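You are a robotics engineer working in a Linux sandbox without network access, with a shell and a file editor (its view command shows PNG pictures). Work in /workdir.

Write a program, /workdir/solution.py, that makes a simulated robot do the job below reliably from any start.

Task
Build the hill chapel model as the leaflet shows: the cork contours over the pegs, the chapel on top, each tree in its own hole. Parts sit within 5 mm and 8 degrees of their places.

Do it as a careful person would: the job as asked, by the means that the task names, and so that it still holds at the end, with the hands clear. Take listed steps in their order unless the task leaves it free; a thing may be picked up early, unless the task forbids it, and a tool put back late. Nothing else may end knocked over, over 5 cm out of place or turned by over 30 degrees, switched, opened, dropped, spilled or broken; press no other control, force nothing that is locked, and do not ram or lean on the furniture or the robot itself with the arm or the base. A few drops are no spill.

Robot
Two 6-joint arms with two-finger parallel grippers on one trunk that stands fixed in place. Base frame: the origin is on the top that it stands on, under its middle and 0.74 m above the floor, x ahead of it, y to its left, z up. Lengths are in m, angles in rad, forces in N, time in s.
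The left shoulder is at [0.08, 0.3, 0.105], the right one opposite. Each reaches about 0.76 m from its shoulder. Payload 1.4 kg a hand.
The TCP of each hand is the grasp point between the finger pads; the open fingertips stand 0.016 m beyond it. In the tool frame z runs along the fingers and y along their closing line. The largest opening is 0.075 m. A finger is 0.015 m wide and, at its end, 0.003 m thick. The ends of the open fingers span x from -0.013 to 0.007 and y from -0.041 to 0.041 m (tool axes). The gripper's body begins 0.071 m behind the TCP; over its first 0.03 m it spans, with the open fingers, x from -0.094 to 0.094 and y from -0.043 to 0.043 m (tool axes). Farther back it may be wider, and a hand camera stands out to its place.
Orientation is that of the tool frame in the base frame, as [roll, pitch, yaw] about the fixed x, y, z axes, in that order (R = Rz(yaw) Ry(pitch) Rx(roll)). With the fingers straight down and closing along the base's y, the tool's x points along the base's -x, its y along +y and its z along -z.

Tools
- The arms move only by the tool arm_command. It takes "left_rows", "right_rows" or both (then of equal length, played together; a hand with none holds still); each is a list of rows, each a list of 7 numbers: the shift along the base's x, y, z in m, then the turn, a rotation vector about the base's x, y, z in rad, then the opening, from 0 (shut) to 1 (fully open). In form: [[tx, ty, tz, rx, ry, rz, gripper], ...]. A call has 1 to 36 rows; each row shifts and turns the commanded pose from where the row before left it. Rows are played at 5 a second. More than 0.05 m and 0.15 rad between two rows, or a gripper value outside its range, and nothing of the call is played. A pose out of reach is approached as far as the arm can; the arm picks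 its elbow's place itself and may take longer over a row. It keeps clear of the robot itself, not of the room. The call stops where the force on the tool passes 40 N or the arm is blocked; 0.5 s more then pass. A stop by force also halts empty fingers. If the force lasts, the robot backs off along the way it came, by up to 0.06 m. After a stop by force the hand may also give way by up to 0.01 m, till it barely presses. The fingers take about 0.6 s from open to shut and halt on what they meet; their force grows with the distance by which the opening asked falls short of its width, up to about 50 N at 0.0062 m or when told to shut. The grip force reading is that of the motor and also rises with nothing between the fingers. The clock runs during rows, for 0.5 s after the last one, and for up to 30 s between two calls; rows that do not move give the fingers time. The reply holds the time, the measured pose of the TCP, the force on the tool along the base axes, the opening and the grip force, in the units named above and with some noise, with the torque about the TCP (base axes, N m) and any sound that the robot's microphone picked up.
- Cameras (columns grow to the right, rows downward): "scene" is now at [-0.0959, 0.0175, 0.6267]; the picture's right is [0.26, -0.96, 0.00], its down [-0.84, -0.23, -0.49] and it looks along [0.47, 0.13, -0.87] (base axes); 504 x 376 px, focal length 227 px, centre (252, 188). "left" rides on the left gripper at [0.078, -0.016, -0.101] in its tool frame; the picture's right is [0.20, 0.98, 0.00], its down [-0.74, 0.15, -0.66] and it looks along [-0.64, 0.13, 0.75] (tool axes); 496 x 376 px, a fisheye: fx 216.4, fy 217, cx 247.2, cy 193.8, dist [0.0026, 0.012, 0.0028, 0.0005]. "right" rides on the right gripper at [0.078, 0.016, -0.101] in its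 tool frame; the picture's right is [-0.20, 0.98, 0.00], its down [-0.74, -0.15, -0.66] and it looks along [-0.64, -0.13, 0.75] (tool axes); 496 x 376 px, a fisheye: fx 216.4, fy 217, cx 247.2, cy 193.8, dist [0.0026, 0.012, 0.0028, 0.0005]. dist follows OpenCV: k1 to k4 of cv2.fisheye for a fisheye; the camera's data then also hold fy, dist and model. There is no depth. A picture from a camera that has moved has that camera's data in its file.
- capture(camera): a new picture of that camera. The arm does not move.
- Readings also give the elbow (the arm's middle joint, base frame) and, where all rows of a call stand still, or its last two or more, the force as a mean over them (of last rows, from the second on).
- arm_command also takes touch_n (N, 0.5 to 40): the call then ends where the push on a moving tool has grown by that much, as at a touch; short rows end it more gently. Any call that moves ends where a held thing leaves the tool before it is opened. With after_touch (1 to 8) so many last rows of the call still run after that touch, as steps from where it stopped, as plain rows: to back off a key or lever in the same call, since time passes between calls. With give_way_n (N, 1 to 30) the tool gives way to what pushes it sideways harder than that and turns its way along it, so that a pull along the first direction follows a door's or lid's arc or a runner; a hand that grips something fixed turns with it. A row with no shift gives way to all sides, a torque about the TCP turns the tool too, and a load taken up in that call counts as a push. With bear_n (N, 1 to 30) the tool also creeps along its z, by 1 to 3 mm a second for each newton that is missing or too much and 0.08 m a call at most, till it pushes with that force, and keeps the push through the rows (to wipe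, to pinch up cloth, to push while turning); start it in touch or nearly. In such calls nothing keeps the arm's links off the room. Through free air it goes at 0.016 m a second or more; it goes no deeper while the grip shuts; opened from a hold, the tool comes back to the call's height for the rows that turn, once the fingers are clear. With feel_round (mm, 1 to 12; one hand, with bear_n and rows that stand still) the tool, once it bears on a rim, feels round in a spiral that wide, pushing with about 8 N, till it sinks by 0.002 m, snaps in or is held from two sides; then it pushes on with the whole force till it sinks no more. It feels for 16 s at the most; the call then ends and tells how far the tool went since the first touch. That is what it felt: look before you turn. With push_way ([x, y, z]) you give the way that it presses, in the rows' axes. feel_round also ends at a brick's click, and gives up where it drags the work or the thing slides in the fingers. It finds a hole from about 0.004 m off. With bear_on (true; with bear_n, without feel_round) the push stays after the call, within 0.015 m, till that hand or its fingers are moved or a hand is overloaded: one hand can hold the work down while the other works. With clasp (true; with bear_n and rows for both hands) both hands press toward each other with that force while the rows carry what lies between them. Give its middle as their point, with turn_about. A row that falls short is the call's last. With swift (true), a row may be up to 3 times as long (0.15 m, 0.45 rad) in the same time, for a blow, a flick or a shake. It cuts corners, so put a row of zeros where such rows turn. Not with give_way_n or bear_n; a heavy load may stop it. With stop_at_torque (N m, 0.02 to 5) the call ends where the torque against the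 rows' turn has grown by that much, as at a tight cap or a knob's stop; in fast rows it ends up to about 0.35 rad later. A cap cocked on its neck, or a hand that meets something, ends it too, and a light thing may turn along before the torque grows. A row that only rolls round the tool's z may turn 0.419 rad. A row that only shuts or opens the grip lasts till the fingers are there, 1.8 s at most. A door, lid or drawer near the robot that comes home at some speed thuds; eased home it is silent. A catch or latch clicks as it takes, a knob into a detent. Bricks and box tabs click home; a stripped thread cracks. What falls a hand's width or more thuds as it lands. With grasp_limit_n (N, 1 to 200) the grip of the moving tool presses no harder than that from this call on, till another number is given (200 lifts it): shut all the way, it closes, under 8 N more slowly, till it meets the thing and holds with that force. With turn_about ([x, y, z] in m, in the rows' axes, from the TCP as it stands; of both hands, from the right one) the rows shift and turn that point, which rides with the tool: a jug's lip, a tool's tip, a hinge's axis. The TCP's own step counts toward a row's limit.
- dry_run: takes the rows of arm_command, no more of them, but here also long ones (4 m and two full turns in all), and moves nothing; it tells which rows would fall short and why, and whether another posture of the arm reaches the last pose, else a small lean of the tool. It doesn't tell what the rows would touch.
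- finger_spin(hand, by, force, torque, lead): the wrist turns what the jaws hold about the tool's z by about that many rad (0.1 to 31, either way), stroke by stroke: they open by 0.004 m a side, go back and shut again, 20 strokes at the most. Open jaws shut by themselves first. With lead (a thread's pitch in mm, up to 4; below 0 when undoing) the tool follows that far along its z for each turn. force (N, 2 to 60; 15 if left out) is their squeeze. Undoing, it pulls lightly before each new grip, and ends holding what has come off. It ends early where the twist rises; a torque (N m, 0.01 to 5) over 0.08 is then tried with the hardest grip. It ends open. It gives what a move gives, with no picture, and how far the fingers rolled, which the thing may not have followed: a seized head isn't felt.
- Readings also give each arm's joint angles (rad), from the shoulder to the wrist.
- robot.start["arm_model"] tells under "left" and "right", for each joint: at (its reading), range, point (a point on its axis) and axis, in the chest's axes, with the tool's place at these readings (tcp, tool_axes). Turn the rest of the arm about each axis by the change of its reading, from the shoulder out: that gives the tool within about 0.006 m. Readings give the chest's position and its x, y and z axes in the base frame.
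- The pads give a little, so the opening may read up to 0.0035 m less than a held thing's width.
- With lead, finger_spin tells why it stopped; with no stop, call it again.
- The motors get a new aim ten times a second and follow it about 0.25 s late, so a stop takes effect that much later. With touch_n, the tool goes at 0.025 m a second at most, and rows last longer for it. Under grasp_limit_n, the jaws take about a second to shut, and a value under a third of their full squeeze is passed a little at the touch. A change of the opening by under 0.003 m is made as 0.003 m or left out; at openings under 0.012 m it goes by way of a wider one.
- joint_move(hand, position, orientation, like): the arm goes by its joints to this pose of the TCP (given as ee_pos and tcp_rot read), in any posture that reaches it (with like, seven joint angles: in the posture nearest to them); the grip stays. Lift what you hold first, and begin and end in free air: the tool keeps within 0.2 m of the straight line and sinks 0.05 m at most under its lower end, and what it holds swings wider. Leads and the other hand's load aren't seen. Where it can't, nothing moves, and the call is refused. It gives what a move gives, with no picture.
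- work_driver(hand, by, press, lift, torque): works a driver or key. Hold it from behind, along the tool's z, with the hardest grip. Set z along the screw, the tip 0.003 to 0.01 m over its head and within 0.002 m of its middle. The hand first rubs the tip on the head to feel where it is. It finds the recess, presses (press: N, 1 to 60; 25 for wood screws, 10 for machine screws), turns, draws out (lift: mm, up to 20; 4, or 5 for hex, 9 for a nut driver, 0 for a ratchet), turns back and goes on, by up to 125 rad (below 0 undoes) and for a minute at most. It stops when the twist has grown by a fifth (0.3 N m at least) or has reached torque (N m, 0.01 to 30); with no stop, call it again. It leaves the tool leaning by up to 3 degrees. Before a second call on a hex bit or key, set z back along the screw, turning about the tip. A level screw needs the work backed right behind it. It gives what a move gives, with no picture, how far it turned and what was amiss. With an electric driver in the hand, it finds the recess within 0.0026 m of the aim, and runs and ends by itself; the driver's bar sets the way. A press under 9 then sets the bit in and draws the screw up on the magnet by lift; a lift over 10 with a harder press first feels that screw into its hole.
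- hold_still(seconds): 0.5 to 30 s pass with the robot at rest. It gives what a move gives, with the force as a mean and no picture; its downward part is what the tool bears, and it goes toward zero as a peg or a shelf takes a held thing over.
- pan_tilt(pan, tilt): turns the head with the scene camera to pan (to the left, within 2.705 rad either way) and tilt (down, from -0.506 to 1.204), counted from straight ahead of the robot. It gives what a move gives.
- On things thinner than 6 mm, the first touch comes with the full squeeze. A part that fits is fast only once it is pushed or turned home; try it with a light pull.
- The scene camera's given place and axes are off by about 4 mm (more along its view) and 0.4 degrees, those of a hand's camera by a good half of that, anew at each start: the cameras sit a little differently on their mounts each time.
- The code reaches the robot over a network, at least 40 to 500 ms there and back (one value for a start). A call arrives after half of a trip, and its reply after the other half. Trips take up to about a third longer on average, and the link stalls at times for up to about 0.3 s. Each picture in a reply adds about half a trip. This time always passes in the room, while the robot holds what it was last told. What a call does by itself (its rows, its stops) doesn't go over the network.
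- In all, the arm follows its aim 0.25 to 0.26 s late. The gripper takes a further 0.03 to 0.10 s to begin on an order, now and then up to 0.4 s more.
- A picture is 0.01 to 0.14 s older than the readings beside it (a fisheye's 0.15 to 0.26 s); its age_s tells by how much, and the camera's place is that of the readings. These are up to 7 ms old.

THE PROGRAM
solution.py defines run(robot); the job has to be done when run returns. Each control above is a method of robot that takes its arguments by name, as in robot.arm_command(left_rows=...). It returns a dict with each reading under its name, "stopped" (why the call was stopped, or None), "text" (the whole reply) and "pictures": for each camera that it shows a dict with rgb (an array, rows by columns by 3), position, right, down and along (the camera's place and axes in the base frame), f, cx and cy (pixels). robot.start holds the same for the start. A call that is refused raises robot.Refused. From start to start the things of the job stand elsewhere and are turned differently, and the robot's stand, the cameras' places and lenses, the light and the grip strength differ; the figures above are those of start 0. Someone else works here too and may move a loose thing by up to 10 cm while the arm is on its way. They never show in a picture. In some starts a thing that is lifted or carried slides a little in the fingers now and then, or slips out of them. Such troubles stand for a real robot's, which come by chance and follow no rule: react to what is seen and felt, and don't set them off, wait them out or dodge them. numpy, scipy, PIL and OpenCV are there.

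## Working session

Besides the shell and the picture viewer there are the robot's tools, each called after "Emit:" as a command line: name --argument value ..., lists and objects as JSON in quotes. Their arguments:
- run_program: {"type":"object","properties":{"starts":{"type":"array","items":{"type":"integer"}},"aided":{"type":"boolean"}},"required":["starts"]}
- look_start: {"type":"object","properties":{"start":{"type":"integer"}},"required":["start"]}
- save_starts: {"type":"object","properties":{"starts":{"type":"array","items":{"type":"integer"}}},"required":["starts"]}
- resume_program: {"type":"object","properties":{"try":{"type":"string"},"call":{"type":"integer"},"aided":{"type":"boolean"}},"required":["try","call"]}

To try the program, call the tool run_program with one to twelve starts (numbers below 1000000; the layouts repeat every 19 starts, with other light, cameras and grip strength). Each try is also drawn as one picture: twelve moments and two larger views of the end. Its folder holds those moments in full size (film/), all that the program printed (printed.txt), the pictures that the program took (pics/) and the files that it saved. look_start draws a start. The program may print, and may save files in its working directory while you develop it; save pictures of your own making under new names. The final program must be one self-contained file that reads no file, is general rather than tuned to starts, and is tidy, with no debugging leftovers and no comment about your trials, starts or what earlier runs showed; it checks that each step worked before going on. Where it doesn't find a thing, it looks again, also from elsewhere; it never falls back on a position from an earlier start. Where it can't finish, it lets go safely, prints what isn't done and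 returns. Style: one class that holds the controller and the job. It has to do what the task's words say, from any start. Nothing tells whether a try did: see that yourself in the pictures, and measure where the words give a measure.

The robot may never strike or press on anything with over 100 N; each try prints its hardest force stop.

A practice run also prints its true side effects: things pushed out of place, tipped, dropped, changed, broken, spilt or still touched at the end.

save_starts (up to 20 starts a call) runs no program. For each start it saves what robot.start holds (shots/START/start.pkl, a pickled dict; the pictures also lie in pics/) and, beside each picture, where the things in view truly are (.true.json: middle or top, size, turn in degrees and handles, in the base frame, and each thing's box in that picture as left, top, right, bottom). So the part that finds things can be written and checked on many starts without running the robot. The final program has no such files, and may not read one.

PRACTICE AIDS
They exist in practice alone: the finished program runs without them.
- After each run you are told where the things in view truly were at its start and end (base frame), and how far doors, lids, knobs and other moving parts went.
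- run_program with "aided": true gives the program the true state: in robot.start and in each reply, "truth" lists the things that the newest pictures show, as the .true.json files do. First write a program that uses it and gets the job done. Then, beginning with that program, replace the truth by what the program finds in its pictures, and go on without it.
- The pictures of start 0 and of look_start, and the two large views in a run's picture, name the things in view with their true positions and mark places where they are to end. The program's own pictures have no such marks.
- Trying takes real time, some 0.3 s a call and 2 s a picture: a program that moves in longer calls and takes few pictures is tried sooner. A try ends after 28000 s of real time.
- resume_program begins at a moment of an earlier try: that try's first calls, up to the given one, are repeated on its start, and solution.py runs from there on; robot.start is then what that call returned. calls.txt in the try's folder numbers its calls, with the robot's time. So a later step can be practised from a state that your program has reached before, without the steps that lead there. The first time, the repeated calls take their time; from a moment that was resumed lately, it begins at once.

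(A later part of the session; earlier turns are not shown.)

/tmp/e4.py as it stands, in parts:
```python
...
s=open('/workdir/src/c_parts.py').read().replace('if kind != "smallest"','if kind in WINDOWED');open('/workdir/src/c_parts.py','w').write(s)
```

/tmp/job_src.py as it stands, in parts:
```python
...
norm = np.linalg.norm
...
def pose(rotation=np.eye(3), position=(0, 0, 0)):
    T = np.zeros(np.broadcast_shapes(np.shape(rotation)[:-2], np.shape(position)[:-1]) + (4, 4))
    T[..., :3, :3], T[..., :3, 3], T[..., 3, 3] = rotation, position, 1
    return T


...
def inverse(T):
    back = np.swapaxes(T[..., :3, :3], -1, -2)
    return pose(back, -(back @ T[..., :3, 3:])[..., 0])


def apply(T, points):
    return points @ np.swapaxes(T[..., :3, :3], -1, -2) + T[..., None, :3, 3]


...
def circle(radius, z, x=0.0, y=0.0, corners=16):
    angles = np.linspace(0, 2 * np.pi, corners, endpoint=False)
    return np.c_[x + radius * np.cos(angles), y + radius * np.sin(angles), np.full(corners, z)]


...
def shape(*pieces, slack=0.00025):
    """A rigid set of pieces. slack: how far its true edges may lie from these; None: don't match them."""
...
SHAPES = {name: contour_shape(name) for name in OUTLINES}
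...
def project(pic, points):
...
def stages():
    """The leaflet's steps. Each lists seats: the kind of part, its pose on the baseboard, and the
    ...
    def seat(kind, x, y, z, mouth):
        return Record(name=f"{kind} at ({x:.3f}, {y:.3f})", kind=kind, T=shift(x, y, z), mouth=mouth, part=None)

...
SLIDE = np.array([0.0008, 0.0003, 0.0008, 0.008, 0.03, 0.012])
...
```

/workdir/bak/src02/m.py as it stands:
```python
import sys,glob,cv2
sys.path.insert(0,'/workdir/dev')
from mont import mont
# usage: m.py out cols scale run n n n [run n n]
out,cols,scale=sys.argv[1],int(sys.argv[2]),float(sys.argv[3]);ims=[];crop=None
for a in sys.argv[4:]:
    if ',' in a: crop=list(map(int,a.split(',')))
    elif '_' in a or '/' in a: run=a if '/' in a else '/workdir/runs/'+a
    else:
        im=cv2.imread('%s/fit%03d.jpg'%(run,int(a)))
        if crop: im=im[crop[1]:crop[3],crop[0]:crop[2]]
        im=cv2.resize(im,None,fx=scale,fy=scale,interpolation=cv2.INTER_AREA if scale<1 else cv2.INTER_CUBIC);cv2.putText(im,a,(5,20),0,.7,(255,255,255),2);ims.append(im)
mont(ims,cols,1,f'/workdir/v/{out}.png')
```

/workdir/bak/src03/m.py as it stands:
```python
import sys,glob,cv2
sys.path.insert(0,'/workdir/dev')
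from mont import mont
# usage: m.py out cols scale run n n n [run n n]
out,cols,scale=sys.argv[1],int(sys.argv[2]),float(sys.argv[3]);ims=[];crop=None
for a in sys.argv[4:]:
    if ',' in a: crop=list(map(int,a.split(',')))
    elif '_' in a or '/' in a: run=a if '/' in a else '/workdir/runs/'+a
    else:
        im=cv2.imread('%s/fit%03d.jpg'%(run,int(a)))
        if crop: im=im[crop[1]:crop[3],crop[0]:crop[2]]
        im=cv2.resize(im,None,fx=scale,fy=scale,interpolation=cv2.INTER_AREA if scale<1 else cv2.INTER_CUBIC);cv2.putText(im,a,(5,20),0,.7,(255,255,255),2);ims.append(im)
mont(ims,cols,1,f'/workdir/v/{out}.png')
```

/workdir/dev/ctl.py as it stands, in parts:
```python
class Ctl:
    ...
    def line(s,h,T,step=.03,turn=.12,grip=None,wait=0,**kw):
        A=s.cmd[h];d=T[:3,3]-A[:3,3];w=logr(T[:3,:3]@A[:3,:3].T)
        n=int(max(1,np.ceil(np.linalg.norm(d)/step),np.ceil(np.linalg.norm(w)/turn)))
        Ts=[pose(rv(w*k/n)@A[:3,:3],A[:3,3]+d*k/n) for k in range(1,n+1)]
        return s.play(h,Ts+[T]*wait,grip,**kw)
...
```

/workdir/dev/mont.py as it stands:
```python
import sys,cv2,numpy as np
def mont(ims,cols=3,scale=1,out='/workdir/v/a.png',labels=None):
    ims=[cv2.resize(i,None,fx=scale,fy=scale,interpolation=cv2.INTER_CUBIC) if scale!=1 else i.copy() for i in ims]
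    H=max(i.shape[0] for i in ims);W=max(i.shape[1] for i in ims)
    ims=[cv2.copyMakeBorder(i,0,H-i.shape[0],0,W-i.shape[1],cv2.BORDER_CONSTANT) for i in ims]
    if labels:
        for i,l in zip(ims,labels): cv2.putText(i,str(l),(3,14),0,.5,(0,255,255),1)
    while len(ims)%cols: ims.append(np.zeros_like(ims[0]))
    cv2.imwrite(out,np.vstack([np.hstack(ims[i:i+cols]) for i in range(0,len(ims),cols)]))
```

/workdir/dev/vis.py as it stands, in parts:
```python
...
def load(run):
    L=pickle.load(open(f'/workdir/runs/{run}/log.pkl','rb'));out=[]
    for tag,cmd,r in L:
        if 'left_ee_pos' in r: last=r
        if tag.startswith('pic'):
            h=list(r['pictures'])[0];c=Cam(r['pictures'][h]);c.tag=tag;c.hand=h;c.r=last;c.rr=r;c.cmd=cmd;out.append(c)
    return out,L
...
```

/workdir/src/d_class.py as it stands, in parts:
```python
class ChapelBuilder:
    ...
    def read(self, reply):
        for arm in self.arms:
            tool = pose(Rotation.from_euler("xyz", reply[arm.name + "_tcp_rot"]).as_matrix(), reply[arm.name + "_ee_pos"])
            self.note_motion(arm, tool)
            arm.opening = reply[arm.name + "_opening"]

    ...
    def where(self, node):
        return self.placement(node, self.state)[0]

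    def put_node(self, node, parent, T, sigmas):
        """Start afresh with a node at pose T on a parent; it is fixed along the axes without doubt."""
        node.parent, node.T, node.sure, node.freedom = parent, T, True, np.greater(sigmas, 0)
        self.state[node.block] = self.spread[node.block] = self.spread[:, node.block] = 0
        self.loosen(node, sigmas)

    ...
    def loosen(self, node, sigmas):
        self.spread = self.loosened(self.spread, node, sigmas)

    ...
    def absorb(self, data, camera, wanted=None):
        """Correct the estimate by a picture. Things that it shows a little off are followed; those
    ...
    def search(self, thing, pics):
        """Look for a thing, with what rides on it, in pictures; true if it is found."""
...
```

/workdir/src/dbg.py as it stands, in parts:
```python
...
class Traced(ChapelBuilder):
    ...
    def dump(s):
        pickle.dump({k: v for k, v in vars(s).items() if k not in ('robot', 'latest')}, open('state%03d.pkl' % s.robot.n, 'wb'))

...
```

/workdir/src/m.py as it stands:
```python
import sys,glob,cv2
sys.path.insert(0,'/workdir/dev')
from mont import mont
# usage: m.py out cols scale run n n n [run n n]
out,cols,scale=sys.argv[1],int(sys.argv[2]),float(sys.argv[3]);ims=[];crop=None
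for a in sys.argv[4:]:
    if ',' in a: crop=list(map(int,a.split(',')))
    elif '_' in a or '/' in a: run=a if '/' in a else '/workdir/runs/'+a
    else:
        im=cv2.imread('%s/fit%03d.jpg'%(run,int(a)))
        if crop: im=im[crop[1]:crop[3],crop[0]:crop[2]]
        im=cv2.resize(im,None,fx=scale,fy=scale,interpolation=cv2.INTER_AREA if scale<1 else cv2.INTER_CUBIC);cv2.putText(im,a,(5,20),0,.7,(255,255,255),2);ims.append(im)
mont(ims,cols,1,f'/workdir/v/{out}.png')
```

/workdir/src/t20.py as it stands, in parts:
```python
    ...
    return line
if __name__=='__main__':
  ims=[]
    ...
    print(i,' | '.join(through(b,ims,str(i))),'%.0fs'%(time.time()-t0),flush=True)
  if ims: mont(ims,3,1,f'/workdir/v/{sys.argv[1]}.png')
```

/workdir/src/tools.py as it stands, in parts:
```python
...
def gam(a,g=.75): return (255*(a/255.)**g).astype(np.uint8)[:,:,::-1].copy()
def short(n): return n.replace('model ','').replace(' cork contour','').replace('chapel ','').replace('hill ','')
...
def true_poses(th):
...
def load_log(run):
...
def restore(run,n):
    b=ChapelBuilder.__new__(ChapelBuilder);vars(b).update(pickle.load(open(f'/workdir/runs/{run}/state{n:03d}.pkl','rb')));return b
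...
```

```bash
cd /workdir/src; export OMP_NUM_THREADS=1; python3 ev.py 016 700; grep -n -A14 "mount birch" ../runs/016_start41/log.txt | cut -c1-170 | head -60
```

```text
016_start39 [largest] 9:relay small 28:relay spire 65:drag 68:find 78:drag 81:find 89:drag 92:find 99:drag 102:find 110:drag 113:find 122:drag 125:find 132:drag 135:find 143:drag 146:find 153:drag 156:find 163:drag 166:find 174:drag 177:find 186:drag 189:find 196:drag 199:let_go 199:let_go
016_start41 [largest] 13:LOST largest 13:reach_in! 16:find [small] 89:drag 92:find [smallest] 117:relay smallest 120:upd(10 -8 4 0 4 5) [birch 2] 324:lower! 325:set_aside 325:let_go 328:find 330:NOPLAN 332:NOPLAN 334:NOPLAN 336:NOPLAN 338:NOPLAN 340:NOPLAN 342:NOPLAN 344:NOPLAN 346:NOPLAN 348:NOPLAN 350:NOPLAN 352:NOPLAN 354:NOPLAN 356:NOPLAN 358:NOPLAN 360:let_go 361:let_go
016_start42 [small] 69:relay small [smallest] 107:relay smallest [nave] 211:lower! 212:set_aside [spire] 273:relay spire [birch 2] 407:lower! 408:set_aside 408:let_go 411:find 413:NOPLAN 415:NOPLAN 417:NOPLAN 419:NOPLAN 421:NOPLAN 423:NOPLAN 425:NOPLAN 427:NOPLAN 429:NOPLAN 431:NOPLAN 433:NOPLAN 435:NOPLAN 437:NOPLAN 439:NOPLAN 441:NOPLAN 443:let_go 444:let_go
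016_start43 [largest] 9:NOPLAN [large] 31:relay large 52:LOST large 52:reach_in! 55:find 57:relay large 75:NOPLAN [small] 123:relay small [smallest] 164:relay smallest 167:upd(9 -10 6 -2 5 -0) 181:NOPLAN [nave] 204:NOPLAN [tower] 225:NOPLAN [spire] 249:NOPLAN 251:NOPLAN 253:NOPLAN 255:NOPLAN 257:NOPLAN 259:NOPLAN 261:NOPLAN 263:NOPLAN 265:NOPLAN 267:NOPLAN 269:NOPLAN 271:NOPLAN 273:NOPLAN 275:NOPLAN 277:NOPLAN 279:NOPLAN 281:let_go 282:let_go
016_start45 [smallest] 109:upd(14 -5 -7 1 2 1) [birch 2] 290:lower! 291:set_aside 291:let_go 294:find 296:NOPLAN 298:NOPLAN 300:NOPLAN 302:NOPLAN 304:NOPLAN 306:NOPLAN 308:NOPLAN 310:NOPLAN 312:NOPLAN 314:NOPLAN 316:NOPLAN 318:NOPLAN 320:NOPLAN 322:NOPLAN 324:NOPLAN 326:let_go 327:let_go
016_start47 [largest] 18:LOST baseboard 18:find [small] 86:drag 89:find [smallest] 113:relay smallest 116:upd(-18 6 3 1 -3 -2) [nave] 218:lower! 219:set_aside 292:lower! 293:set_aside [tower] 322:relay tower 332:relay tower [birch 2] 479:lower! 480:set_aside 480:let_go 483:find 485:NOPLAN 487:NOPLAN 489:relay birch 510:upd(0 -7 11 9 3 -10) 510:approach! 510:NOPLAN 512:NOPLAN [birch 1] 648:let_go 649:let_go
016_start49 [largest] 13:LOST leaflet 16:drag 19:find 21:find 25:LOST small 30:find [small] 116:drag 119:find 132:LOST baseboard LOST rack 132:find 146:find [tower] 209:LOST tower 209:approach! 209:find 211:relay tower [birch 2] 308:LOST spruce 1 320:find [birch 1] 409:let_go 410:let_go
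016_start51 [small] 84:drag 87:find [smallest] 114:upd(-2 -12 10 2 1 -1) [tower] 203:relay tower [spire] 246:relay spire [birch 2] 375:lower! 376:set_aside 376:let_go 379:find 381:NOPLAN 383:NOPLAN 385:NOPLAN 387:NOPLAN 389:NOPLAN 391:NOPLAN 393:NOPLAN 395:NOPLAN 397:NOPLAN 399:NOPLAN 401:NOPLAN 403:NOPLAN 405:NOPLAN 407:NOPLAN 409:NOPLAN 411:let_go 412:let_go
016_start52 [largest] 15:drag 18:find 23:upd(1 -12 2 0 -2 -2) 28:drag 31:find 33:relay largest [small] 136:drag 139:find [smallest] 164:relay smallest [nave] 209:LOST nave 209:approach! 209:find [birch 1] 406:lower! 407:set_aside 407:let_go 410:find 412:NOPLAN 414:NOPLAN 416:NOPLAN 418:NOPLAN 420:NOPLAN 422:NOPLAN 424:NOPLAN 426:NOPLAN 428:NOPLAN 430:NOPLAN 432:NOPLAN 434:NOPLAN 436:NOPLAN 438:NOPLAN 440:NOPLAN 442:let_go 442:let_go
016_start53 [small] 81:relay small [smallest] 125:upd(-8 -3 10 -1 -0 -1) [nave] 220:lower! 221:set_aside [birch 2] 434:lower! 435:set_aside 435:let_go 438:find 440:NOPLAN 442:NOPLAN 444:NOPLAN 446:NOPLAN 448:NOPLAN 450:NOPLAN 452:NOPLAN 454:NOPLAN 456:NOPLAN 458:NOPLAN 460:NOPLAN 462:NOPLAN 464:NOPLAN 466:NOPLAN 468:NOPLAN 470:let_go 471:let_go
016_start55 [large] 31:relay large 34:upd(-16 -2 -8 0 -2 -2) [birch 2] 303:lower! 304:set_aside 304:let_go 307:find 309:NOPLAN 311:NOPLAN 313:NOPLAN 315:NOPLAN 317:NOPLAN 319:NOPLAN 321:NOPLAN 323:NOPLAN 325:NOPLAN 327:NOPLAN 329:NOPLAN 331:NOPLAN 333:NOPLAN 335:NOPLAN 337:NOPLAN 339:let_go 340:let_go
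016_start56 [large] 32:relay large [smallest] 116:relay smallest [tower] 193:relay tower [birch 2] 354:lower! 355:set_aside 355:let_go 358:find 360:NOPLAN 362:NOPLAN 364:NOPLAN 366:NOPLAN 368:NOPLAN 370:NOPLAN 372:NOPLAN 374:NOPLAN 376:NOPLAN 378:NOPLAN 380:NOPLAN 382:NOPLAN 384:NOPLAN 386:NOPLAN 388:NOPLAN 390:let_go 391:let_go
337:255   430 mount birch 2 birch at (0.049, -0.086)
338-255   430   plan birch 2 left at [-5.4  0.  41.9] z [ 0.4  0.  -0.9] hard 0.5 spot None
339-255   430   approach left birch 2
340-256   438     travel left True [-9.8 37.7 56.8 62.9  3.1 -7.4] err [  3.3   3.4 -10.2   6.1  -3.7   4.3]
341-257   438     look 0.93 birch 2 41/46 | upd 0.3 0.0 0.6 -0.0 0.1 -0.0
342-257   438   reach_in left birch 2
343-258   440     glide 0.7 0.5 0.3 -0.2 0.2 0.0 F [-2.  1.  0.] open 37.7
344-259   440     look 0.87 medium 22/38 birch 2 45/56 | upd 0.1 -0.1 -0.0 0.0 0.1 0.0
345-259   440     settle 0.7 0.5 0.3 -0.2 0.2 0.0 => 0.7 0.5 0.3 -0.2 0.2 0.0 n 0 F 0
346-260   442     glide 1.5 -0.2 1.6 0.2 -0.2 0.0 F [-0.  0.  2.] open 37.7
347-261   444     settle 1.5 -0.1 1.6 0.2 -0.2 0.0 => 0.2 -0.2 0.4 0.0 0.1 0.2 n 1 F [2. 0. 1.]
348-261   444   pinch left birch 2
349-263   447   glide 0.1 1.3 -2.0 -0.0 0.2 0.2 F [ 1.  0. -3.] open 20.3
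350-263   447   put left birch at (0.049, -0.086)
351-263   447     carry left
```

```bash
cd /workdir/src; sed -n 351,400p ../runs/016_start41/log.txt | cut -c1-190; echo; grep -A36 "mount birch" ../runs/014_start26/log.txt | sed -n 12,37p | cut -c1-190
```

```text
263   447     carry left
264   451       travel left True [-13.   20.2  77.9  62.9  12.9 -29.9] err [ 2.2  3.8 -3.6 -5.8 -3.2  4.2]
265   451       look 0.95 birch 2 44/57 | upd -2.3 0.4 0.9 -0.0 -0.6 0.1 | off -6.6 -3.7 70.2 -0.0 -0.9 -0.0
265   451     lower left
266   454       glide -0.5 -2.5 -0.1 0.1 0.1 -0.2 F [-0. -1.  2.] open 20.3
267   454       look 0.84 small 24/48 smallest 32/108 birch 2 43/52 | upd -0.4 0.1 0.7 0.0 1.0 -0.1 | off -0.1 -2.3 15.8 -0.5 1.0 -0.0
269   457       settle -0.1 -2.3 2.8 -0.5 1.0 -0.1 => 0.2 -0.2 1.4 0.2 1.1 -0.2 n 2 F [ 3. -1.  1.]
270   457       look 0.86 small 24/47 smallest 42/108 birch 2 43/51 | upd -0.4 0.1 0.5 0.0 0.3 -0.1 | off 0.2 0.5 13.4 0.1 1.4 -0.0
274   462       settle 0.2 0.5 0.9 0.1 1.4 -0.1 => 0.7 0.3 0.6 -0.1 1.3 0.3 n 4 F [ 1. -0.  1.]
275   463       settle 0.7 0.3 7.1 -0.1 1.3 0.3 => 0.8 -0.1 2.7 -0.5 -0.1 0.4 n 1 F [ 4. -2.  2.]
276   465       glide 0.4 0.5 11.0 -0.3 -0.8 -0.0 F [ 2. -0.  9.] open 20.3
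278   468       shove 4 0.8 0.0 8.6 -0.2 -1.0 0.1 F [-3.  2.  9.]
280   471       shove 8 0.9 0.5 8.6 -0.2 -1.0 0.1 F [-2.  0. 13.]
281   471       look 0.83 small 29/54 smallest 25/119 birch 2 45/50 | upd 0.0 0.0 0.3 0.1 0.7 -0.2 | off 1.6 -0.0 8.3 -0.6 -0.5 0.0
282   474       glide -0.6 0.2 -2.3 0.1 0.3 -0.0 F [ 1. -1. -4.] open 20.3
283   475       glide -0.3 1.7 -1.1 -0.0 0.2 0.3 F [-4.  1. -2.] open 20.3
284   475       look 0.86 small 19/38 smallest 46/101 birch 2 48/54 | upd -0.0 0.0 0.2 0.0 0.6 -0.1 | off -0.5 1.9 15.5 -0.3 0.6 0.0
286   478       settle -0.5 1.9 2.5 -0.3 0.6 0.4 => 0.1 -0.2 -1.9 -1.2 0.9 2.5 n 2 F [ 0.  0. -1.]
287   478       look 0.83 small 34/67 smallest 29/129 birch 2 48/54 | upd 0.2 -0.0 0.0 0.0 0.5 -0.1 | off -0.4 -0.4 10.5 -1.5 1.3 0.0
289   481       settle -0.4 -0.4 -2.0 -1.5 1.3 2.5 => -0.2 -0.0 0.6 -1.3 1.1 1.9 n 2 F [-2.  1. -1.]
290   482       settle -0.2 -0.0 7.1 -1.3 1.1 1.9 => 2.1 -0.5 2.7 -0.9 -0.1 -1.9 n 1 F [ 3. -2.  2.]
291   483       glide 1.8 -0.2 11.0 -0.1 -0.7 -0.6 F [ 2. -2.  9.] open 20.3
293   486       shove 4 1.8 -0.4 8.5 -0.2 -1.2 -0.4 F [-3.  1.  9.]
295   490       shove 8 2.1 -0.3 8.3 -0.2 -1.1 -0.2 F [-1. -1. 13.]
296   490       look 0.85 small 35/60 smallest 37/124 birch 2 46/50 | upd -0.2 0.1 0.3 -0.0 -0.1 0.0 | off 2.9 -0.6 8.1 -0.2 -1.3 -0.0
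297   492       glide -0.7 0.2 -1.0 -0.0 0.1 -0.0 F [ 1.  1. -2.] open 20.3
298   493       glide -0.2 -0.0 1.7 -0.1 -0.4 -0.1 F [-5.  1. -1.] open 20.3
299   493       look 0.88 small 20/39 birch 2 51/57 | upd 0.0 -0.0 0.0 0.1 0.5 -0.0 | off -0.1 -0.4 18.5 -0.4 -0.0 -0.0
300   495       settle -0.1 -0.4 5.5 -0.4 -0.0 -0.1 => -0.4 -0.3 -1.3 -0.5 0.7 1.5 n 1 F [-3.  1. -0.]
301   495       look 0.83 small 32/62 smallest 27/124 birch 2 45/51 | upd -0.1 0.0 0.1 -0.0 0.1 -0.1 | off -0.4 -0.3 11.3 -0.5 0.8 0.0
302   497       settle -0.4 -0.3 -1.2 -0.5 0.8 1.5 => -0.2 -0.3 0.2 -0.5 0.7 1.3 n 1 F [ 2.  0. -0.]
303   498       settle -0.2 -0.3 6.7 -0.5 0.7 1.3 => 0.1 -0.0 2.0 -0.8 0.9 3.7 n 1 F [-3.  1.  1.]
304   499       glide 0.7 -0.1 11.3 -0.2 -0.8 0.3 F [ 3. -0.  4.] open 20.3
306   502       shove 4 1.0 0.3 8.4 -0.2 -1.1 -0.2 F [-3.  1.  9.]
308   505       shove 8 1.1 0.3 8.2 -0.2 -1.2 -0.1 F [-2.  1. 12.]
309   505       look 0.82 smallest 33/125 birch 2 43/50 | upd -0.2 0.0 0.2 -0.0 -0.1 0.0 | off 1.6 -0.3 8.0 -0.2 -1.2 -0.0
310   508       glide -0.4 0.1 1.1 0.0 0.4 0.1 F [-2.  1. -4.] open 20.3
311   509       glide 0.0 -0.0 3.6 -0.1 -0.2 0.0 F [-7.  2. -2.] open 20.3
312   509       look 0.89 small 20/39 birch 2 49/55 | upd 0.3 -0.0 -0.1 0.1 0.7 -0.0 | off -0.3 -0.6 19.8 -0.4 0.4 0.0
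314   512       settle -0.3 -0.6 6.8 -0.4 0.4 0.0 => -0.6 -0.2 -0.6 -0.6 1.1 1.7 n 2 F [ 3. -1. -1.]
315   512       look 0.85 small 34/64 smallest 40/123 birch 2 45/51 | upd -0.0 0.0 -0.0 -0.0 0.0 -0.1 | off -0.5 -0.2 12.0 -0.6 1.1 0.0
316   514       settle -0.5 -0.2 -0.5 -0.6 1.1 1.7 => -0.0 -0.0 -0.0 -0.8 0.9 2.6 n 1 F [ 2. -1.  0.]
317   515       settle -0.0 -0.0 6.5 -0.8 0.9 2.6 => -0.0 -0.1 2.1 -0.9 0.5 2.7 n 1 F [ 1. -1.  3.]
318   516       glide -0.4 0.4 11.0 -0.4 -1.2 -0.0 F [3. 0. 5.] open 20.3
320   519       shove 4 -0.4 0.5 8.1 -0.5 -1.4 0.0 F [-2.  1.  9.]
322   522       shove 8 -0.2 -0.0 7.9 -0.3 -1.4 0.1 F [-3.  2. 12.]
323   522       look 0.83 small 39/66 smallest 44/122 birch 2 44/49 | upd -0.1 0.0 0.1 0.0 -0.3 0.1 | off 0.7 0.0 8.0 -0.2 -1.7 0.0
324   525       glide -0.4 0.2 -0.1 -0.0 0.1 0.0 F [ 0.  1. -2.] open 20.3
324   525     lower -> False
325   527     glide 0.5 0.9 0.3 -0.3 -0.0 0.2 F [-0.  1. -1.] open 20.3

232   424   put left birch at (0.049, -0.086)
232   424     carry left
233   427       travel left True [-14.7  14.8  85.1  57.8  11.1 -29.2] err [  6.4  -0.1  -3.5  -0.5 -10.4   5.6]
234   427       look 0.85 birch 2 39/58 nave 58/110 | upd -0.4 -0.6 -1.3 0.9 0.7 -1.1
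234   427     lower left
235   430       glide 1.1 -0.2 0.7 -0.2 -0.1 -0.0 F [-0.  0.  2.] open 20.3
236   430       look 0.74 small 23/48 smallest 18/108 birch 2 36/56 | upd 0.1 -0.0 -0.0 0.1 0.5 -0.2 | off 0.8 -0.2 17.7 -0.4 0.4 0.0
237   433       settle 0.8 -0.2 4.7 -0.4 0.4 0.3 => 0.2 -0.2 -0.9 -0.3 1.2 0.2 n 1 F [-3.  1.  0.]
238   433       look 0.69 small 31/59 smallest 4/114 birch 2 28/53 tower 57/96 | upd -0.0 -0.0 0.1 0.1 0.2 -0.2 | off -0.1 -0.3 11.9 -0.4 1.4 0.0
242   438       settle -0.1 -0.3 -0.6 -0.4 1.4 0.3 => -0.0 -0.2 0.4 -0.3 1.3 -0.0 n 4 F [-1.  1. -1.]
243   440       settle -0.0 -0.2 6.9 -0.3 1.3 -0.0 => 0.5 0.4 0.8 -0.4 0.3 -0.3 n 1 F [ 4. -1.  1.]
244   441       glide 0.6 0.1 4.0 0.3 -0.3 -0.0 F [1. 1. 4.] open 20.3
245   441       look 0.64 baseboard 17/47 small 42/87 smallest 12/125 birch 2 20/46 tower 38/88 | upd -0.2 0.1 -0.2 -0.0 -0.1 -0.1 | off 0.7 0.7 1.3 0.3 -0.4 0.0
247   447     glide 0.7 -0.1 -1.7 -0.1 0.1 -0.4 F [-0.  1. -3.] open 30.2
248   447     look 0.87 birch 2 42/50 nave 58/104 | upd 2.0 -0.0 3.1 0.2 -0.8 -0.0 | off -0.2 0.1 1.0 -0.0 -0.9 -0.0
248   447 mount spruce 1 spruce at (0.112, 0.013)
248   447   plan left at [-4.1  0.  39.7] z [ 0.3  0.  -1. ] spot None
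248   447   take left spruce 1
249   459     travel left True [-30.1  26.   73.6  65.9  -4.3  11.1] err [  4.4 -10.8  18.2 -13.6   5.5   2. ]
250   459     look 0.87 spruce 1 43/43 | upd 0.5 1.0 -0.4 -0.0 0.0 -0.2
251   461     glide -0.2 2.7 0.1 0.2 -0.2 -0.1 F [-0.  0.  1.] open 36.3
252   461     look 0.84 spruce 1 52/55 | upd -0.3 -0.9 -0.1 0.2 -0.0 0.1
253   463     settle 0.2 3.4 -0.0 0.4 -0.3 0.0 => -0.5 1.7 -0.4 -0.2 -0.0 -0.0 n 1 F [-2.  1. -1.]
254   465     glide 0.1 -0.1 -0.9 0.1 0.3 0.2 F [0. 0. 2.] open 36.3
254   465     settle 0.0 -0.1 -0.9 0.1 0.3 0.2 => 0.0 -0.1 -0.9 0.1 0.3 0.2 n 0 F [0. 0. 2.]
256   469     glide -1.2 -0.8 -1.5 0.2 0.3 -0.1 F [-1.  0. -3.] open 18.4
```

```bash
cd /workdir/src; export OMP_NUM_THREADS=1; python3 - <<'E'
from tools import *
ims=[]
for run,ns in (('016_start41',(265,270,281,287)),('014_start26',(234,238,245,248))):
    L=load_log(run)
    for n in ns:
        p=list(L[n][2]['pictures'].values())[0];ims.append(cv2.resize(gam(p['rgb'])[130:330,170:370],None,fx=2.4,fy=2.4,interpolation=cv2.INTER_CUBIC))
mont(ims,4,1,'/workdir/v/c27.png')
E
python3 m.py c28 4 1.2 016_start41 340,260,740,660 265 270 281 287
```

```text
(no output)
```

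View /workdir/v/c27.png

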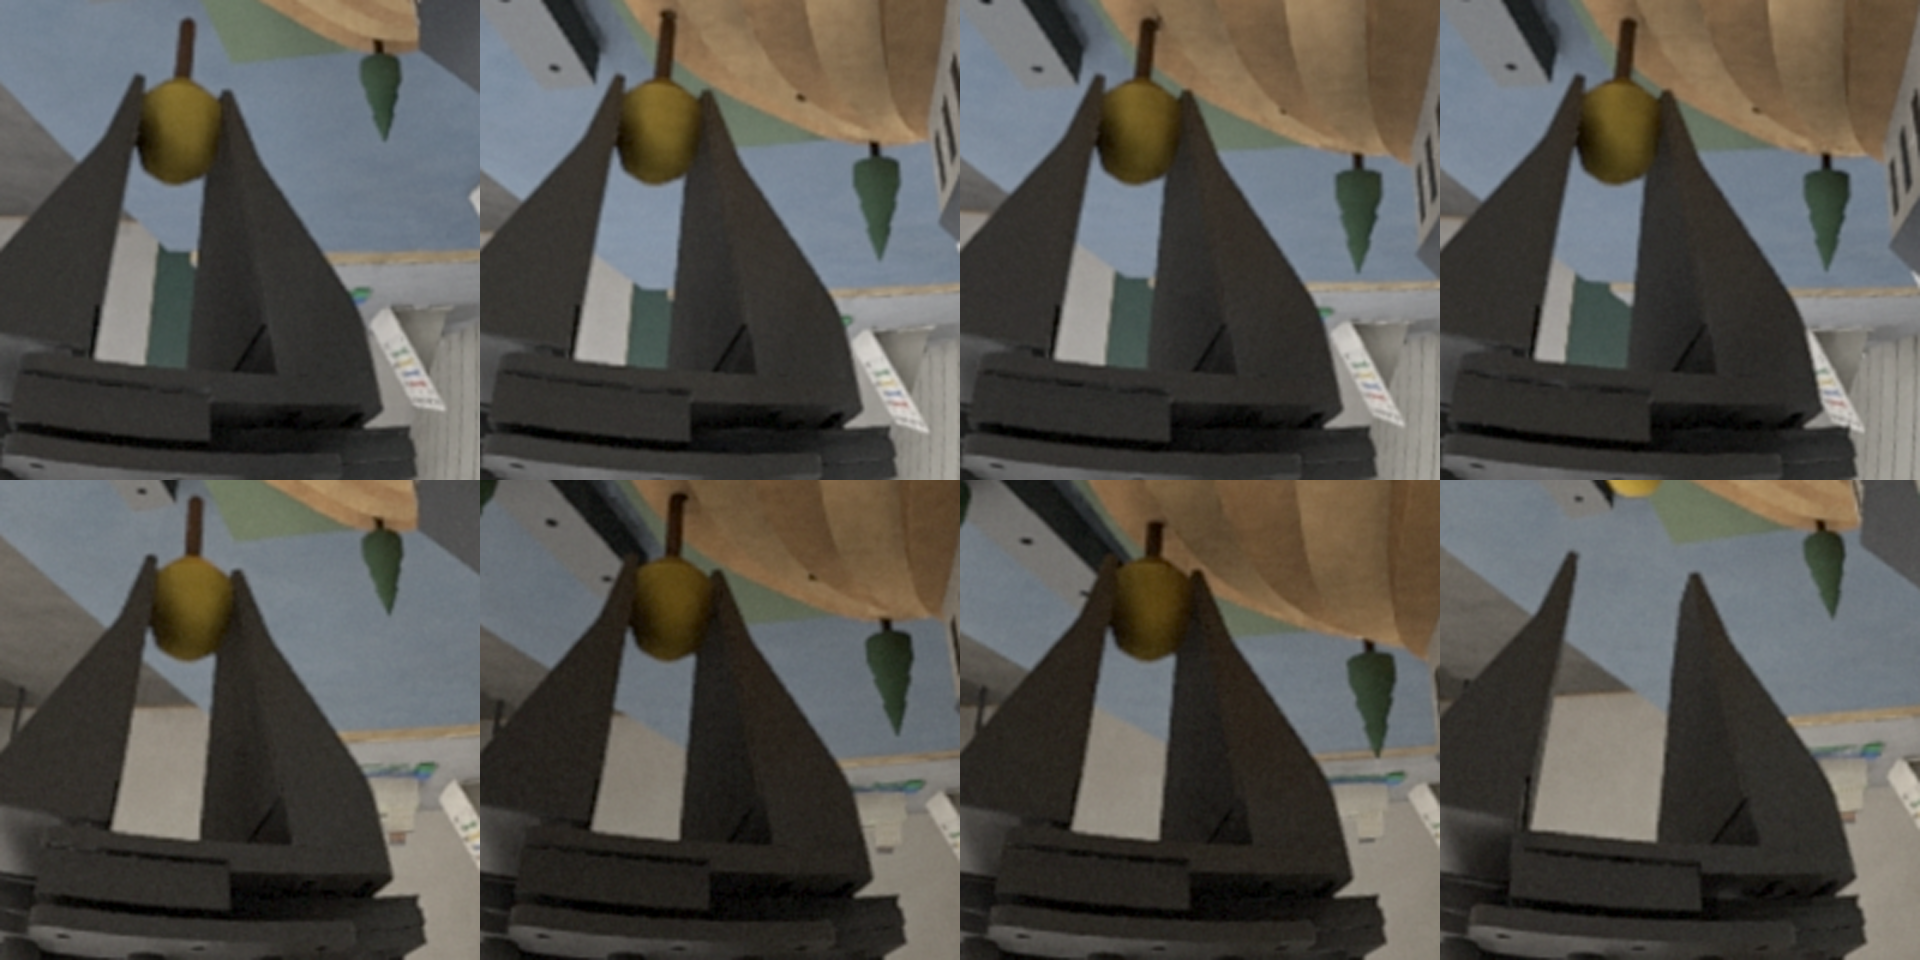

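View /workdir/v/c28.png

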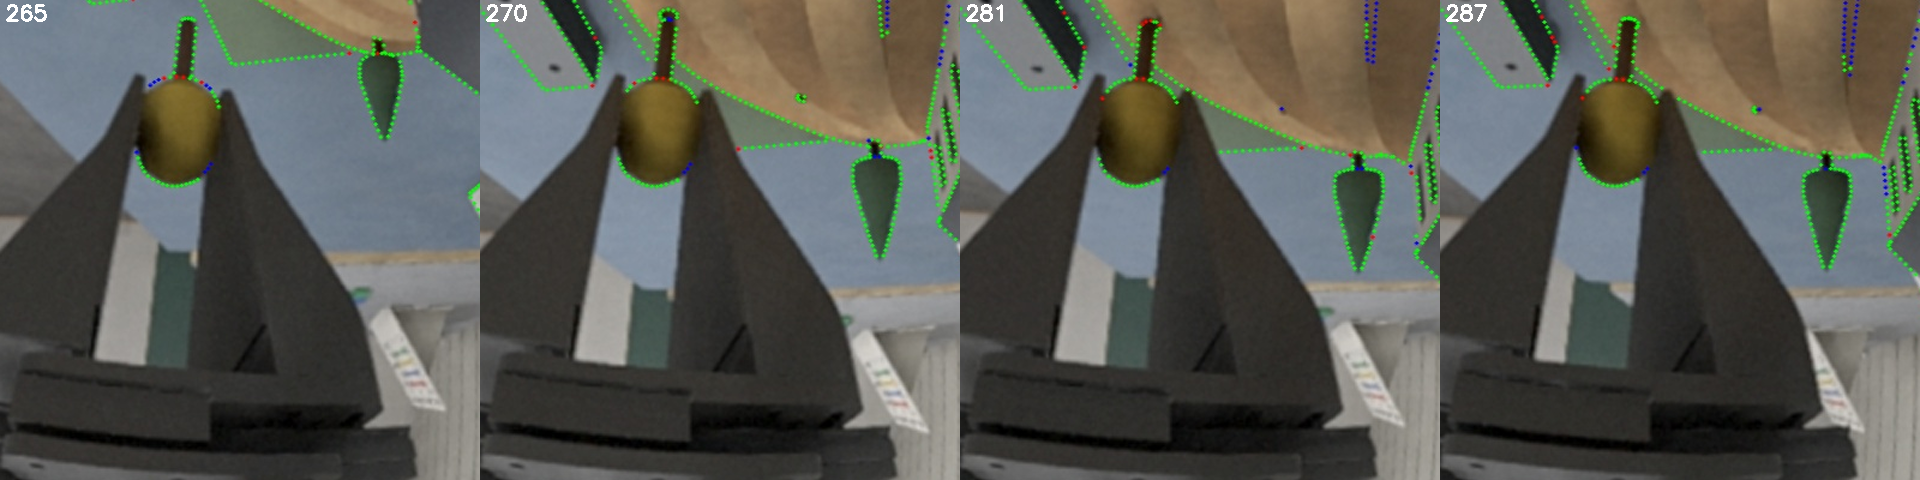

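```bash
cd /workdir/src; export OMP_NUM_THREADS=1; cat > t23.py <<'E'
# estimated minus true offset of held parts over their seats, from logs
from tools import *
import re
def truth_offsets(r,kind):
    th=r.get('truth',[]);B=[t for t in th if 'baseboard' in t['name']]
    return [t for t in th if short(t['name'])==kind],B
rows={}
for d in sorted(glob.glob(f'/workdir/runs/{sys.argv[1]}*')):
    L=pickle.load(open(d+'/log.pkl','rb'));seat=None;B=None;inl=False
    S={s.name:s for st in stages() for s in st}
    for l in open(d+'/log.txt'):
        w=l.split()
        if len(w)<3: continue
        if w[2]=='mount' and w[3]!='->': seat=S[re.search(r'\w+ at \(.*\)',l).group(0)];k=0;inl=False
        if w[2]=='lower' and w[3]!='->': inl=True;k=0
        if w[2]=='look':
            r=L[int(w[0])][2]
            for t in r.get('truth',[]):
                if 'baseboard' in t['name']: B=t
            if not(inl and '| off' in l): continue
            k+=1
            if k!=2: continue
            off=np.array(l.split('| off')[1].split(),float)
            G=true_poses([B])['baseboard']@seat.T;c=[t for t in r['truth'] if short(t['name'])==seat.kind]
            if not c: continue
            t=min(c,key=lambda t:norm(np.array(t['centre'][:2])-G[:2,3]));m=SHAPES[seat.kind].middle
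            true=np.array(t['centre'])-apply(G,m[None])[0]
            est=off[:3]/1e3+np.cross(np.radians(off[3:]),G[:3,:3]@m)
            p=list(r['pictures'].values())[0];ray=G[:3,3]+true-p['position'];ray/=norm(ray);e=(est-true)*1e3
            rows.setdefault(seat.kind,[]).append((d.split('start')[1],e@ray,norm(e-ray*(e@ray))))
for k,v in rows.items(): print(k,' '.join('%s:%.1f/%.1f'%x for x in v))
E
python3 t23.py 016; echo; python3 t23.py 014; python3 - <<'E'
import pickle
L=pickle.load(open('/workdir/runs/016_start41/log.pkl','rb'));print([t for t in L[281][2]['truth'] if 'birch' in t['name']])
E
```

```text
largest 41:-0.7/0.9 42:-0.5/0.4 43:-0.9/0.5 45:-0.0/0.3 47:0.1/1.1 49:-0.3/0.7 51:-1.4/0.5 52:-0.2/1.0 53:-0.1/0.2 55:-0.1/0.4 56:-0.2/0.2
large 41:-0.9/0.4 42:-1.3/0.5 43:-0.2/0.6 45:-1.1/0.6 47:-0.4/0.4 49:-1.3/0.4 51:-1.7/0.3 52:-0.9/0.5 53:-0.4/0.6 55:-1.7/0.1 56:-0.6/0.4
medium 41:-0.7/0.8 42:-1.3/0.3 43:-0.7/1.1 45:-0.7/0.2 47:-1.2/0.5 49:-1.1/0.3 51:-1.7/0.4 52:0.8/0.0 53:-1.1/1.0 55:-1.0/0.1 56:-1.1/0.9
small 41:-0.8/0.9 42:-1.0/0.4 43:-0.6/0.5 45:-0.4/0.4 47:-0.0/0.2 49:-0.3/0.8 51:0.3/1.3 52:0.6/0.7 53:-0.3/0.1 55:-0.5/0.7 56:-0.3/0.5
smallest 41:-0.1/1.0 42:-1.3/0.7 43:-0.3/0.9 45:0.2/0.6 47:-0.9/0.6 49:-0.4/0.6 51:-0.5/0.6 52:-0.5/0.9 53:-1.0/0.2 55:-0.8/0.4 56:-1.0/0.8
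nave 41:2.4/1.5 42:-2.5/0.4 42:1.1/0.9 43:-1.7/0.3 45:2.4/0.6 47:-3.9/1.0 47:-3.0/1.0 47:-2.3/1.0 49:0.4/2.3 51:-2.9/0.8 52:-1.1/0.6 53:-4.4/0.2 53:-3.0/0.4 55:-2.1/1.3 56:-3.4/0.7
tower 41:-0.9/0.8 42:-0.9/0.4 43:-0.2/0.8 45:-0.6/0.1 47:-1.8/0.2 49:-1.4/0.9 51:-0.7/1.1 52:-0.4/0.8 53:-1.0/0.8 55:-1.2/0.9 56:-1.2/0.9
spire 41:-1.8/0.5 42:-1.4/0.6 45:-1.2/0.9 47:-0.9/0.9 49:-0.9/1.2 51:-1.4/0.3 52:-1.5/0.7 53:-0.7/1.4 55:-1.1/1.2 56:0.1/0.9
spruce 41:-0.6/0.4 42:-2.1/0.7 45:-1.8/0.4 47:-1.8/0.8 47:0.3/1.4 47:0.2/0.7 49:-0.2/1.5 49:0.9/0.6 49:0.5/0.4 51:-2.4/0.5 52:0.4/1.1 53:-2.3/0.5 53:-1.3/0.3 55:-2.0/0.8 56:-0.8/0.6
birch 41:4.2/1.7 42:4.8/1.8 45:5.5/2.0 47:5.5/2.0 47:0.6/0.7 47:2.7/0.7 49:3.2/1.7 49:2.0/1.2 51:5.0/1.6 52:5.1/1.9 53:5.5/1.4 55:3.3/0.8 56:5.0/1.8

largest 10:-1.3/0.4 12:0.8/0.7 16:-0.0/1.0 17:-0.2/0.6 19:-0.5/1.2 21:-0.2/1.3 25:-0.5/0.4 26:-0.5/0.3 27:0.4/1.0 6:-1.4/0.8 7:0.4/0.3 8:0.5/0.6
large 10:-1.8/0.4 12:-1.1/0.7 16:-0.8/0.4 17:-1.1/0.2 19:-0.5/0.4 21:-0.4/1.0 25:-1.2/0.6 26:-0.3/0.3 27:-0.9/1.4 6:-1.3/1.0 7:-0.7/0.3 8:-1.0/0.6
medium 10:-0.8/0.5 12:-1.1/0.2 16:-0.4/0.2 19:-0.8/0.5 21:-0.9/1.0 25:-1.3/0.5 26:-0.7/0.8 27:-0.7/1.0 6:-1.4/0.4 7:-0.7/0.5 8:-1.0/0.8
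small 10:-0.6/0.3 12:0.6/0.2 16:-0.0/0.7 19:0.2/0.7 21:-0.8/1.2 25:-0.6/0.6 26:0.4/0.2 27:0.8/1.4 6:-0.8/0.6 7:-0.7/0.6 8:0.2/0.9
smallest 10:-0.7/1.0 12:0.1/0.5 16:-0.6/0.6 19:-1.5/0.4 21:-0.2/1.2 25:-0.8/0.7 26:-0.4/0.5 27:0.1/0.8 6:-0.7/0.4 7:0.3/0.3 8:-0.1/1.2
nave 10:0.6/0.3 12:2.8/1.3 16:-0.4/1.1 19:0.3/0.8 21:0.3/1.5 25:1.1/0.7 26:1.1/0.7 27:1.1/0.5 6:1.2/1.5 8:1.1/1.0
tower 10:-1.7/0.1 12:-0.8/0.8 16:-1.2/0.4 19:-1.0/0.8 26:-1.2/0.4 27:-0.1/1.0 6:-0.9/0.6 8:-0.4/1.3
spire 10:-1.6/0.8 12:-1.3/1.1 16:-1.0/1.2 19:-1.1/1.2 26:-0.4/1.0 27:-1.1/0.4 6:-1.5/0.5 8:-0.8/0.7
spruce 10:-2.7/0.6 10:-2.8/1.2 10:-1.9/1.2 12:-0.1/1.7 12:-1.1/1.3 12:-1.6/1.8 16:-2.6/1.2 16:-1.2/1.4 16:-2.2/1.8 19:-0.8/0.7 19:-1.5/0.9 19:0.5/0.2 26:-0.5/0.7 26:-2.0/0.9 26:-1.2/1.1 27:-0.9/0.4 27:-1.7/0.9 27:-0.7/0.8 6:-0.5/0.7 6:-1.0/0.6 6:-1.6/1.0 8:0.4/0.4 8:-0.6/0.3 8:1.7/1.1
birch 10:-0.3/1.2 10:-1.0/1.2 12:1.4/1.8 12:-0.3/1.8 16:0.5/2.1 16:-1.0/1.6 19:2.8/1.9 19:-0.4/2.6 26:-0.3/1.0 26:-0.2/1.4 27:0.5/1.7 27:-0.6/1.3 6:0.1/0.8 6:-0.4/0.8 8:0.3/1.9 8:-0.5/1.6
[{'name': 'model birch', 'centre': [0.451, 0.119, 0.029], 'size': [0.022, 0.022, 0.05], 'yaw': 45.0, 'tilt': 0, 'foot_top_z': [0.004, 0.054]}, {'name': 'model birch', 'centre': [0.47, 0.227, 0.065], 'size': [0.022, 0.022, 0.05], 'yaw': 66.0, 'tilt': 2, 'foot_top_z': [0.04, 0.09]}]
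```

```bash
cd /workdir/src; export OMP_NUM_THREADS=1; cat > t24.py <<'E'
# benchmark: error of held parts over their seats; builds /tmp/held.pkl once
from tools import *
import re,copy
def build(runs):
    S={s.name:s for st in stages() for s in st};out=[]
    for d in [d for r in runs for d in sorted(glob.glob(f'/workdir/runs/{r}*'))]:
        run=os.path.basename(d);L=load_log(run);B=None;cur=None
        for l in open(d+'/log.txt'):
            w=l.split()
            if len(w)<3: continue
            if w[2]=='mount' and w[3]!='->': seat=S[re.search(r'\w+ at \(.*\)',l).group(0)];cur=None
            if w[2]=='lower' and w[3]!='->': cur=Record(run=run,n=int(w[0]),seat=seat,looks=[])
            if w[2]=='look':
                n=int(w[0]);r=L[n][2]
                for t in r.get('truth',[]):
                    if 'baseboard' in t['name']: B=t
                if cur and '| off' in l:
                    G=true_poses([B])['baseboard']@seat.T;c=[t for t in r['truth'] if short(t['name'])==seat.kind]
                    if not c: continue
                    t=min(c,key=lambda t:norm(np.array(t['centre'][:2])-G[:2,3]))
                    cur.looks.append(Record(n=n,data=list(r['pictures'].values())[0],reply=L[n-1][2],true=np.array(t['centre'])-apply(G,SHAPES[seat.kind].middle[None])[0],tilt=t['tilt']))
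                    if len(cur.looks)==2:
                        if os.path.exists(f'{d}/state{cur.n:03d}.pkl'): out.append(cur)
                        cur=None
    pickle.dump(out,open('/tmp/held.pkl','wb'))
def load(c):
    b=restore(c.run,c.n)
    for t in b.things.values():
        t.shape=SHAPES[t.kind];t.freedom=getattr(t,'freedom',np.ones(6))
    arm=[a for a in b.arms if a.held][0];return b,arm,arm.held
def error(b,t,c,k):
    G=b.where(b.board)@c.seat.T;m=t.shape.middle[None];e=apply(b.where(t),m)[0]-apply(G,m)[0]-k.true
    ray=apply(b.where(t),m)[0]-b.where(t.parent.camera)[:3,3];return e,ray/norm(ray)
def trial(c,hook=None):
    b,arm,t=load(c)
    for i,(k,s) in enumerate(zip(c.looks[:1]+c.looks,(2.5,1,.3))):
        b.read(k.reply)
        if i==0:
            e,ray=error(b,t,c,k);T=pose(position=-ray*(e@ray))@b.where(t);b.put_node(t,arm,inverse(b.where(arm))@T,SLIDE*.01)
        b.loosen(t,s*SLIDE);pic=b.absorb(k.data,arm.camera,t)
        if hook: hook(b,t,pic,i)
    e,ray=error(b,t,c,k);return (e@ray)*1e3,norm(e-ray*(e@ray))*1e3
def bench(kinds,runs=('014','016')):
    C=pickle.load(open('/tmp/held.pkl','rb'))
    for kind in kinds:
        R=np.array([trial(c) for c in C if c.seat.kind==kind and c.run[:3] in runs])
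        print(kind,'mean %.1f sd %.1f side %.1f |'%(R[:,0].mean(),R[:,0].std(),R[:,1].mean()),' '.join('%.0f'%x for x in R[:,0]),flush=True)
if __name__=='__main__':
    if sys.argv[1]=='build': build(sys.argv[2:])
    else: bench(sys.argv[1:])
E
python3 t24.py build 014 016; (python3 t24.py birch nave > /tmp/a.txt 2>&1 &  python3 t24.py spruce tower spire; wait; cat /tmp/a.txt)
cat > t25.py <<'E'
from t24 import *
C=pickle.load(open('/tmp/held.pkl','rb'));ims=[]
cs=[c for c in C if c.seat.kind==sys.argv[2]]
for j in map(int,sys.argv[4:]):
    c=cs[j];s=int(sys.argv[3])
    def hook(b,t,pic,i):
        if i!=2: return
        u=project(pic,apply(b.where(t),t.shape.middle[None]))[0];h=480//s//2;sl=(slice(int(u[1]-h)*s,int(u[1]+h)*s),slice(int(u[0]-h)*s,int(u[0]+h)*s))
        im=cv2.resize(gam(pic.rgb),None,fx=s,fy=s,interpolation=cv2.INTER_CUBIC);raw=im.copy()
        for p,a,x in zip(pic.edges.pixel,pic.edges.across,pic.errors):
            f=lambda p:tuple(np.round(((p+.5)*s-.5)*16).astype(int).tolist())
            cv2.circle(im,f(p),24,(255,0,0) if np.isnan(x) else (0,255,0),-1,cv2.LINE_AA,4)
            if np.isfinite(x): cv2.line(im,f(p),f(p+a*x*3),(0,0,255),1,cv2.LINE_AA,4)
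        ims.append(im[sl].copy())
    r=trial(c,hook);cv2.putText(ims[-1],'%s %.1f'%(c.run,r[0]),(5,20),0,.7,(255,255,255),2)
mont(ims,4,1,f'/workdir/v/{sys.argv[1]}.png')
E
python3 t25.py c29 birch 5 0 1 2 3 16 17 18 20
```

```text
spruce mean -1.4 sd 1.0 side 0.7 | -3 -3 -2 -0 -1 -2 -3 -2 -3 -1 -2 -1 -1 -3 -2 -1 -2 -1 -1 -1 -2 0 -1 1 -1 -2 -2 -2 -0 1 -1 -2 -0 -3 0 -3 -1 -3 -1
tower mean -0.8 sd 0.5 side 0.8 | -1 -1 -1 -1 -1 -0 -1 0 -1 -1 -0 -1 -2 -1 -1 -0 -1 -1 -1
birch mean 3.6 sd 2.0 side 1.1 | 2 5 1 1 6 4 5 3 5 -0 1 -0 5 6 5 1 5 4 6 6 0 4 4 3 5 3 5 4 5
Traceback (most recent call last):
  File "/workdir/src/t24.py", line 50, in <module>
    else: bench(sys.argv[1:])
          ~~~~~^^^^^^^^^^^^^^
  File "/workdir/src/t24.py", line 46, in bench
    R=np.array([trial(c) for c in C if c.seat.kind==kind and c.run[:3] in runs])
                ~~~~~^^^
  File "/workdir/src/t24.py", line 37, in trial
    b.read(k.reply)
    ~~~~~~^^^^^^^^^
  File "/tmp/job_src.py", line 833, in read
    tool = pose(Rotation.from_euler("xyz", reply[arm.name + "_tcp_rot"]).as_matrix(), reply[arm.name + "_ee_pos"])
                                           ~~~~~^^^^^^^^^^^^^^^^^^^^^^^
KeyError: 'left_tcp_rot'Traceback (most recent call last):
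  File "/workdir/src/t24.py", line 50, in <module>
    else: bench(sys.argv[1:])
          ~~~~~^^^^^^^^^^^^^^
  File "/workdir/src/t24.py", line 46, in bench
    R=np.array([trial(c) for c in C if c.seat.kind==kind and c.run[:3] in runs])
                ~~~~~^^^
  File "/workdir/src/t24.py", line 37, in trial
    b.read(k.reply)
    ~~~~~~^^^^^^^^^
  File "/tmp/job_src.py", line 833, in read
    tool = pose(Rotation.from_euler("xyz", reply[arm.name + "_tcp_rot"]).as_matrix(), reply[arm.name + "_ee_pos"])
                                           ~~~~~^^^^^^^^^^^^^^^^^^^^^^^
KeyError: 'left_tcp_rot'
```

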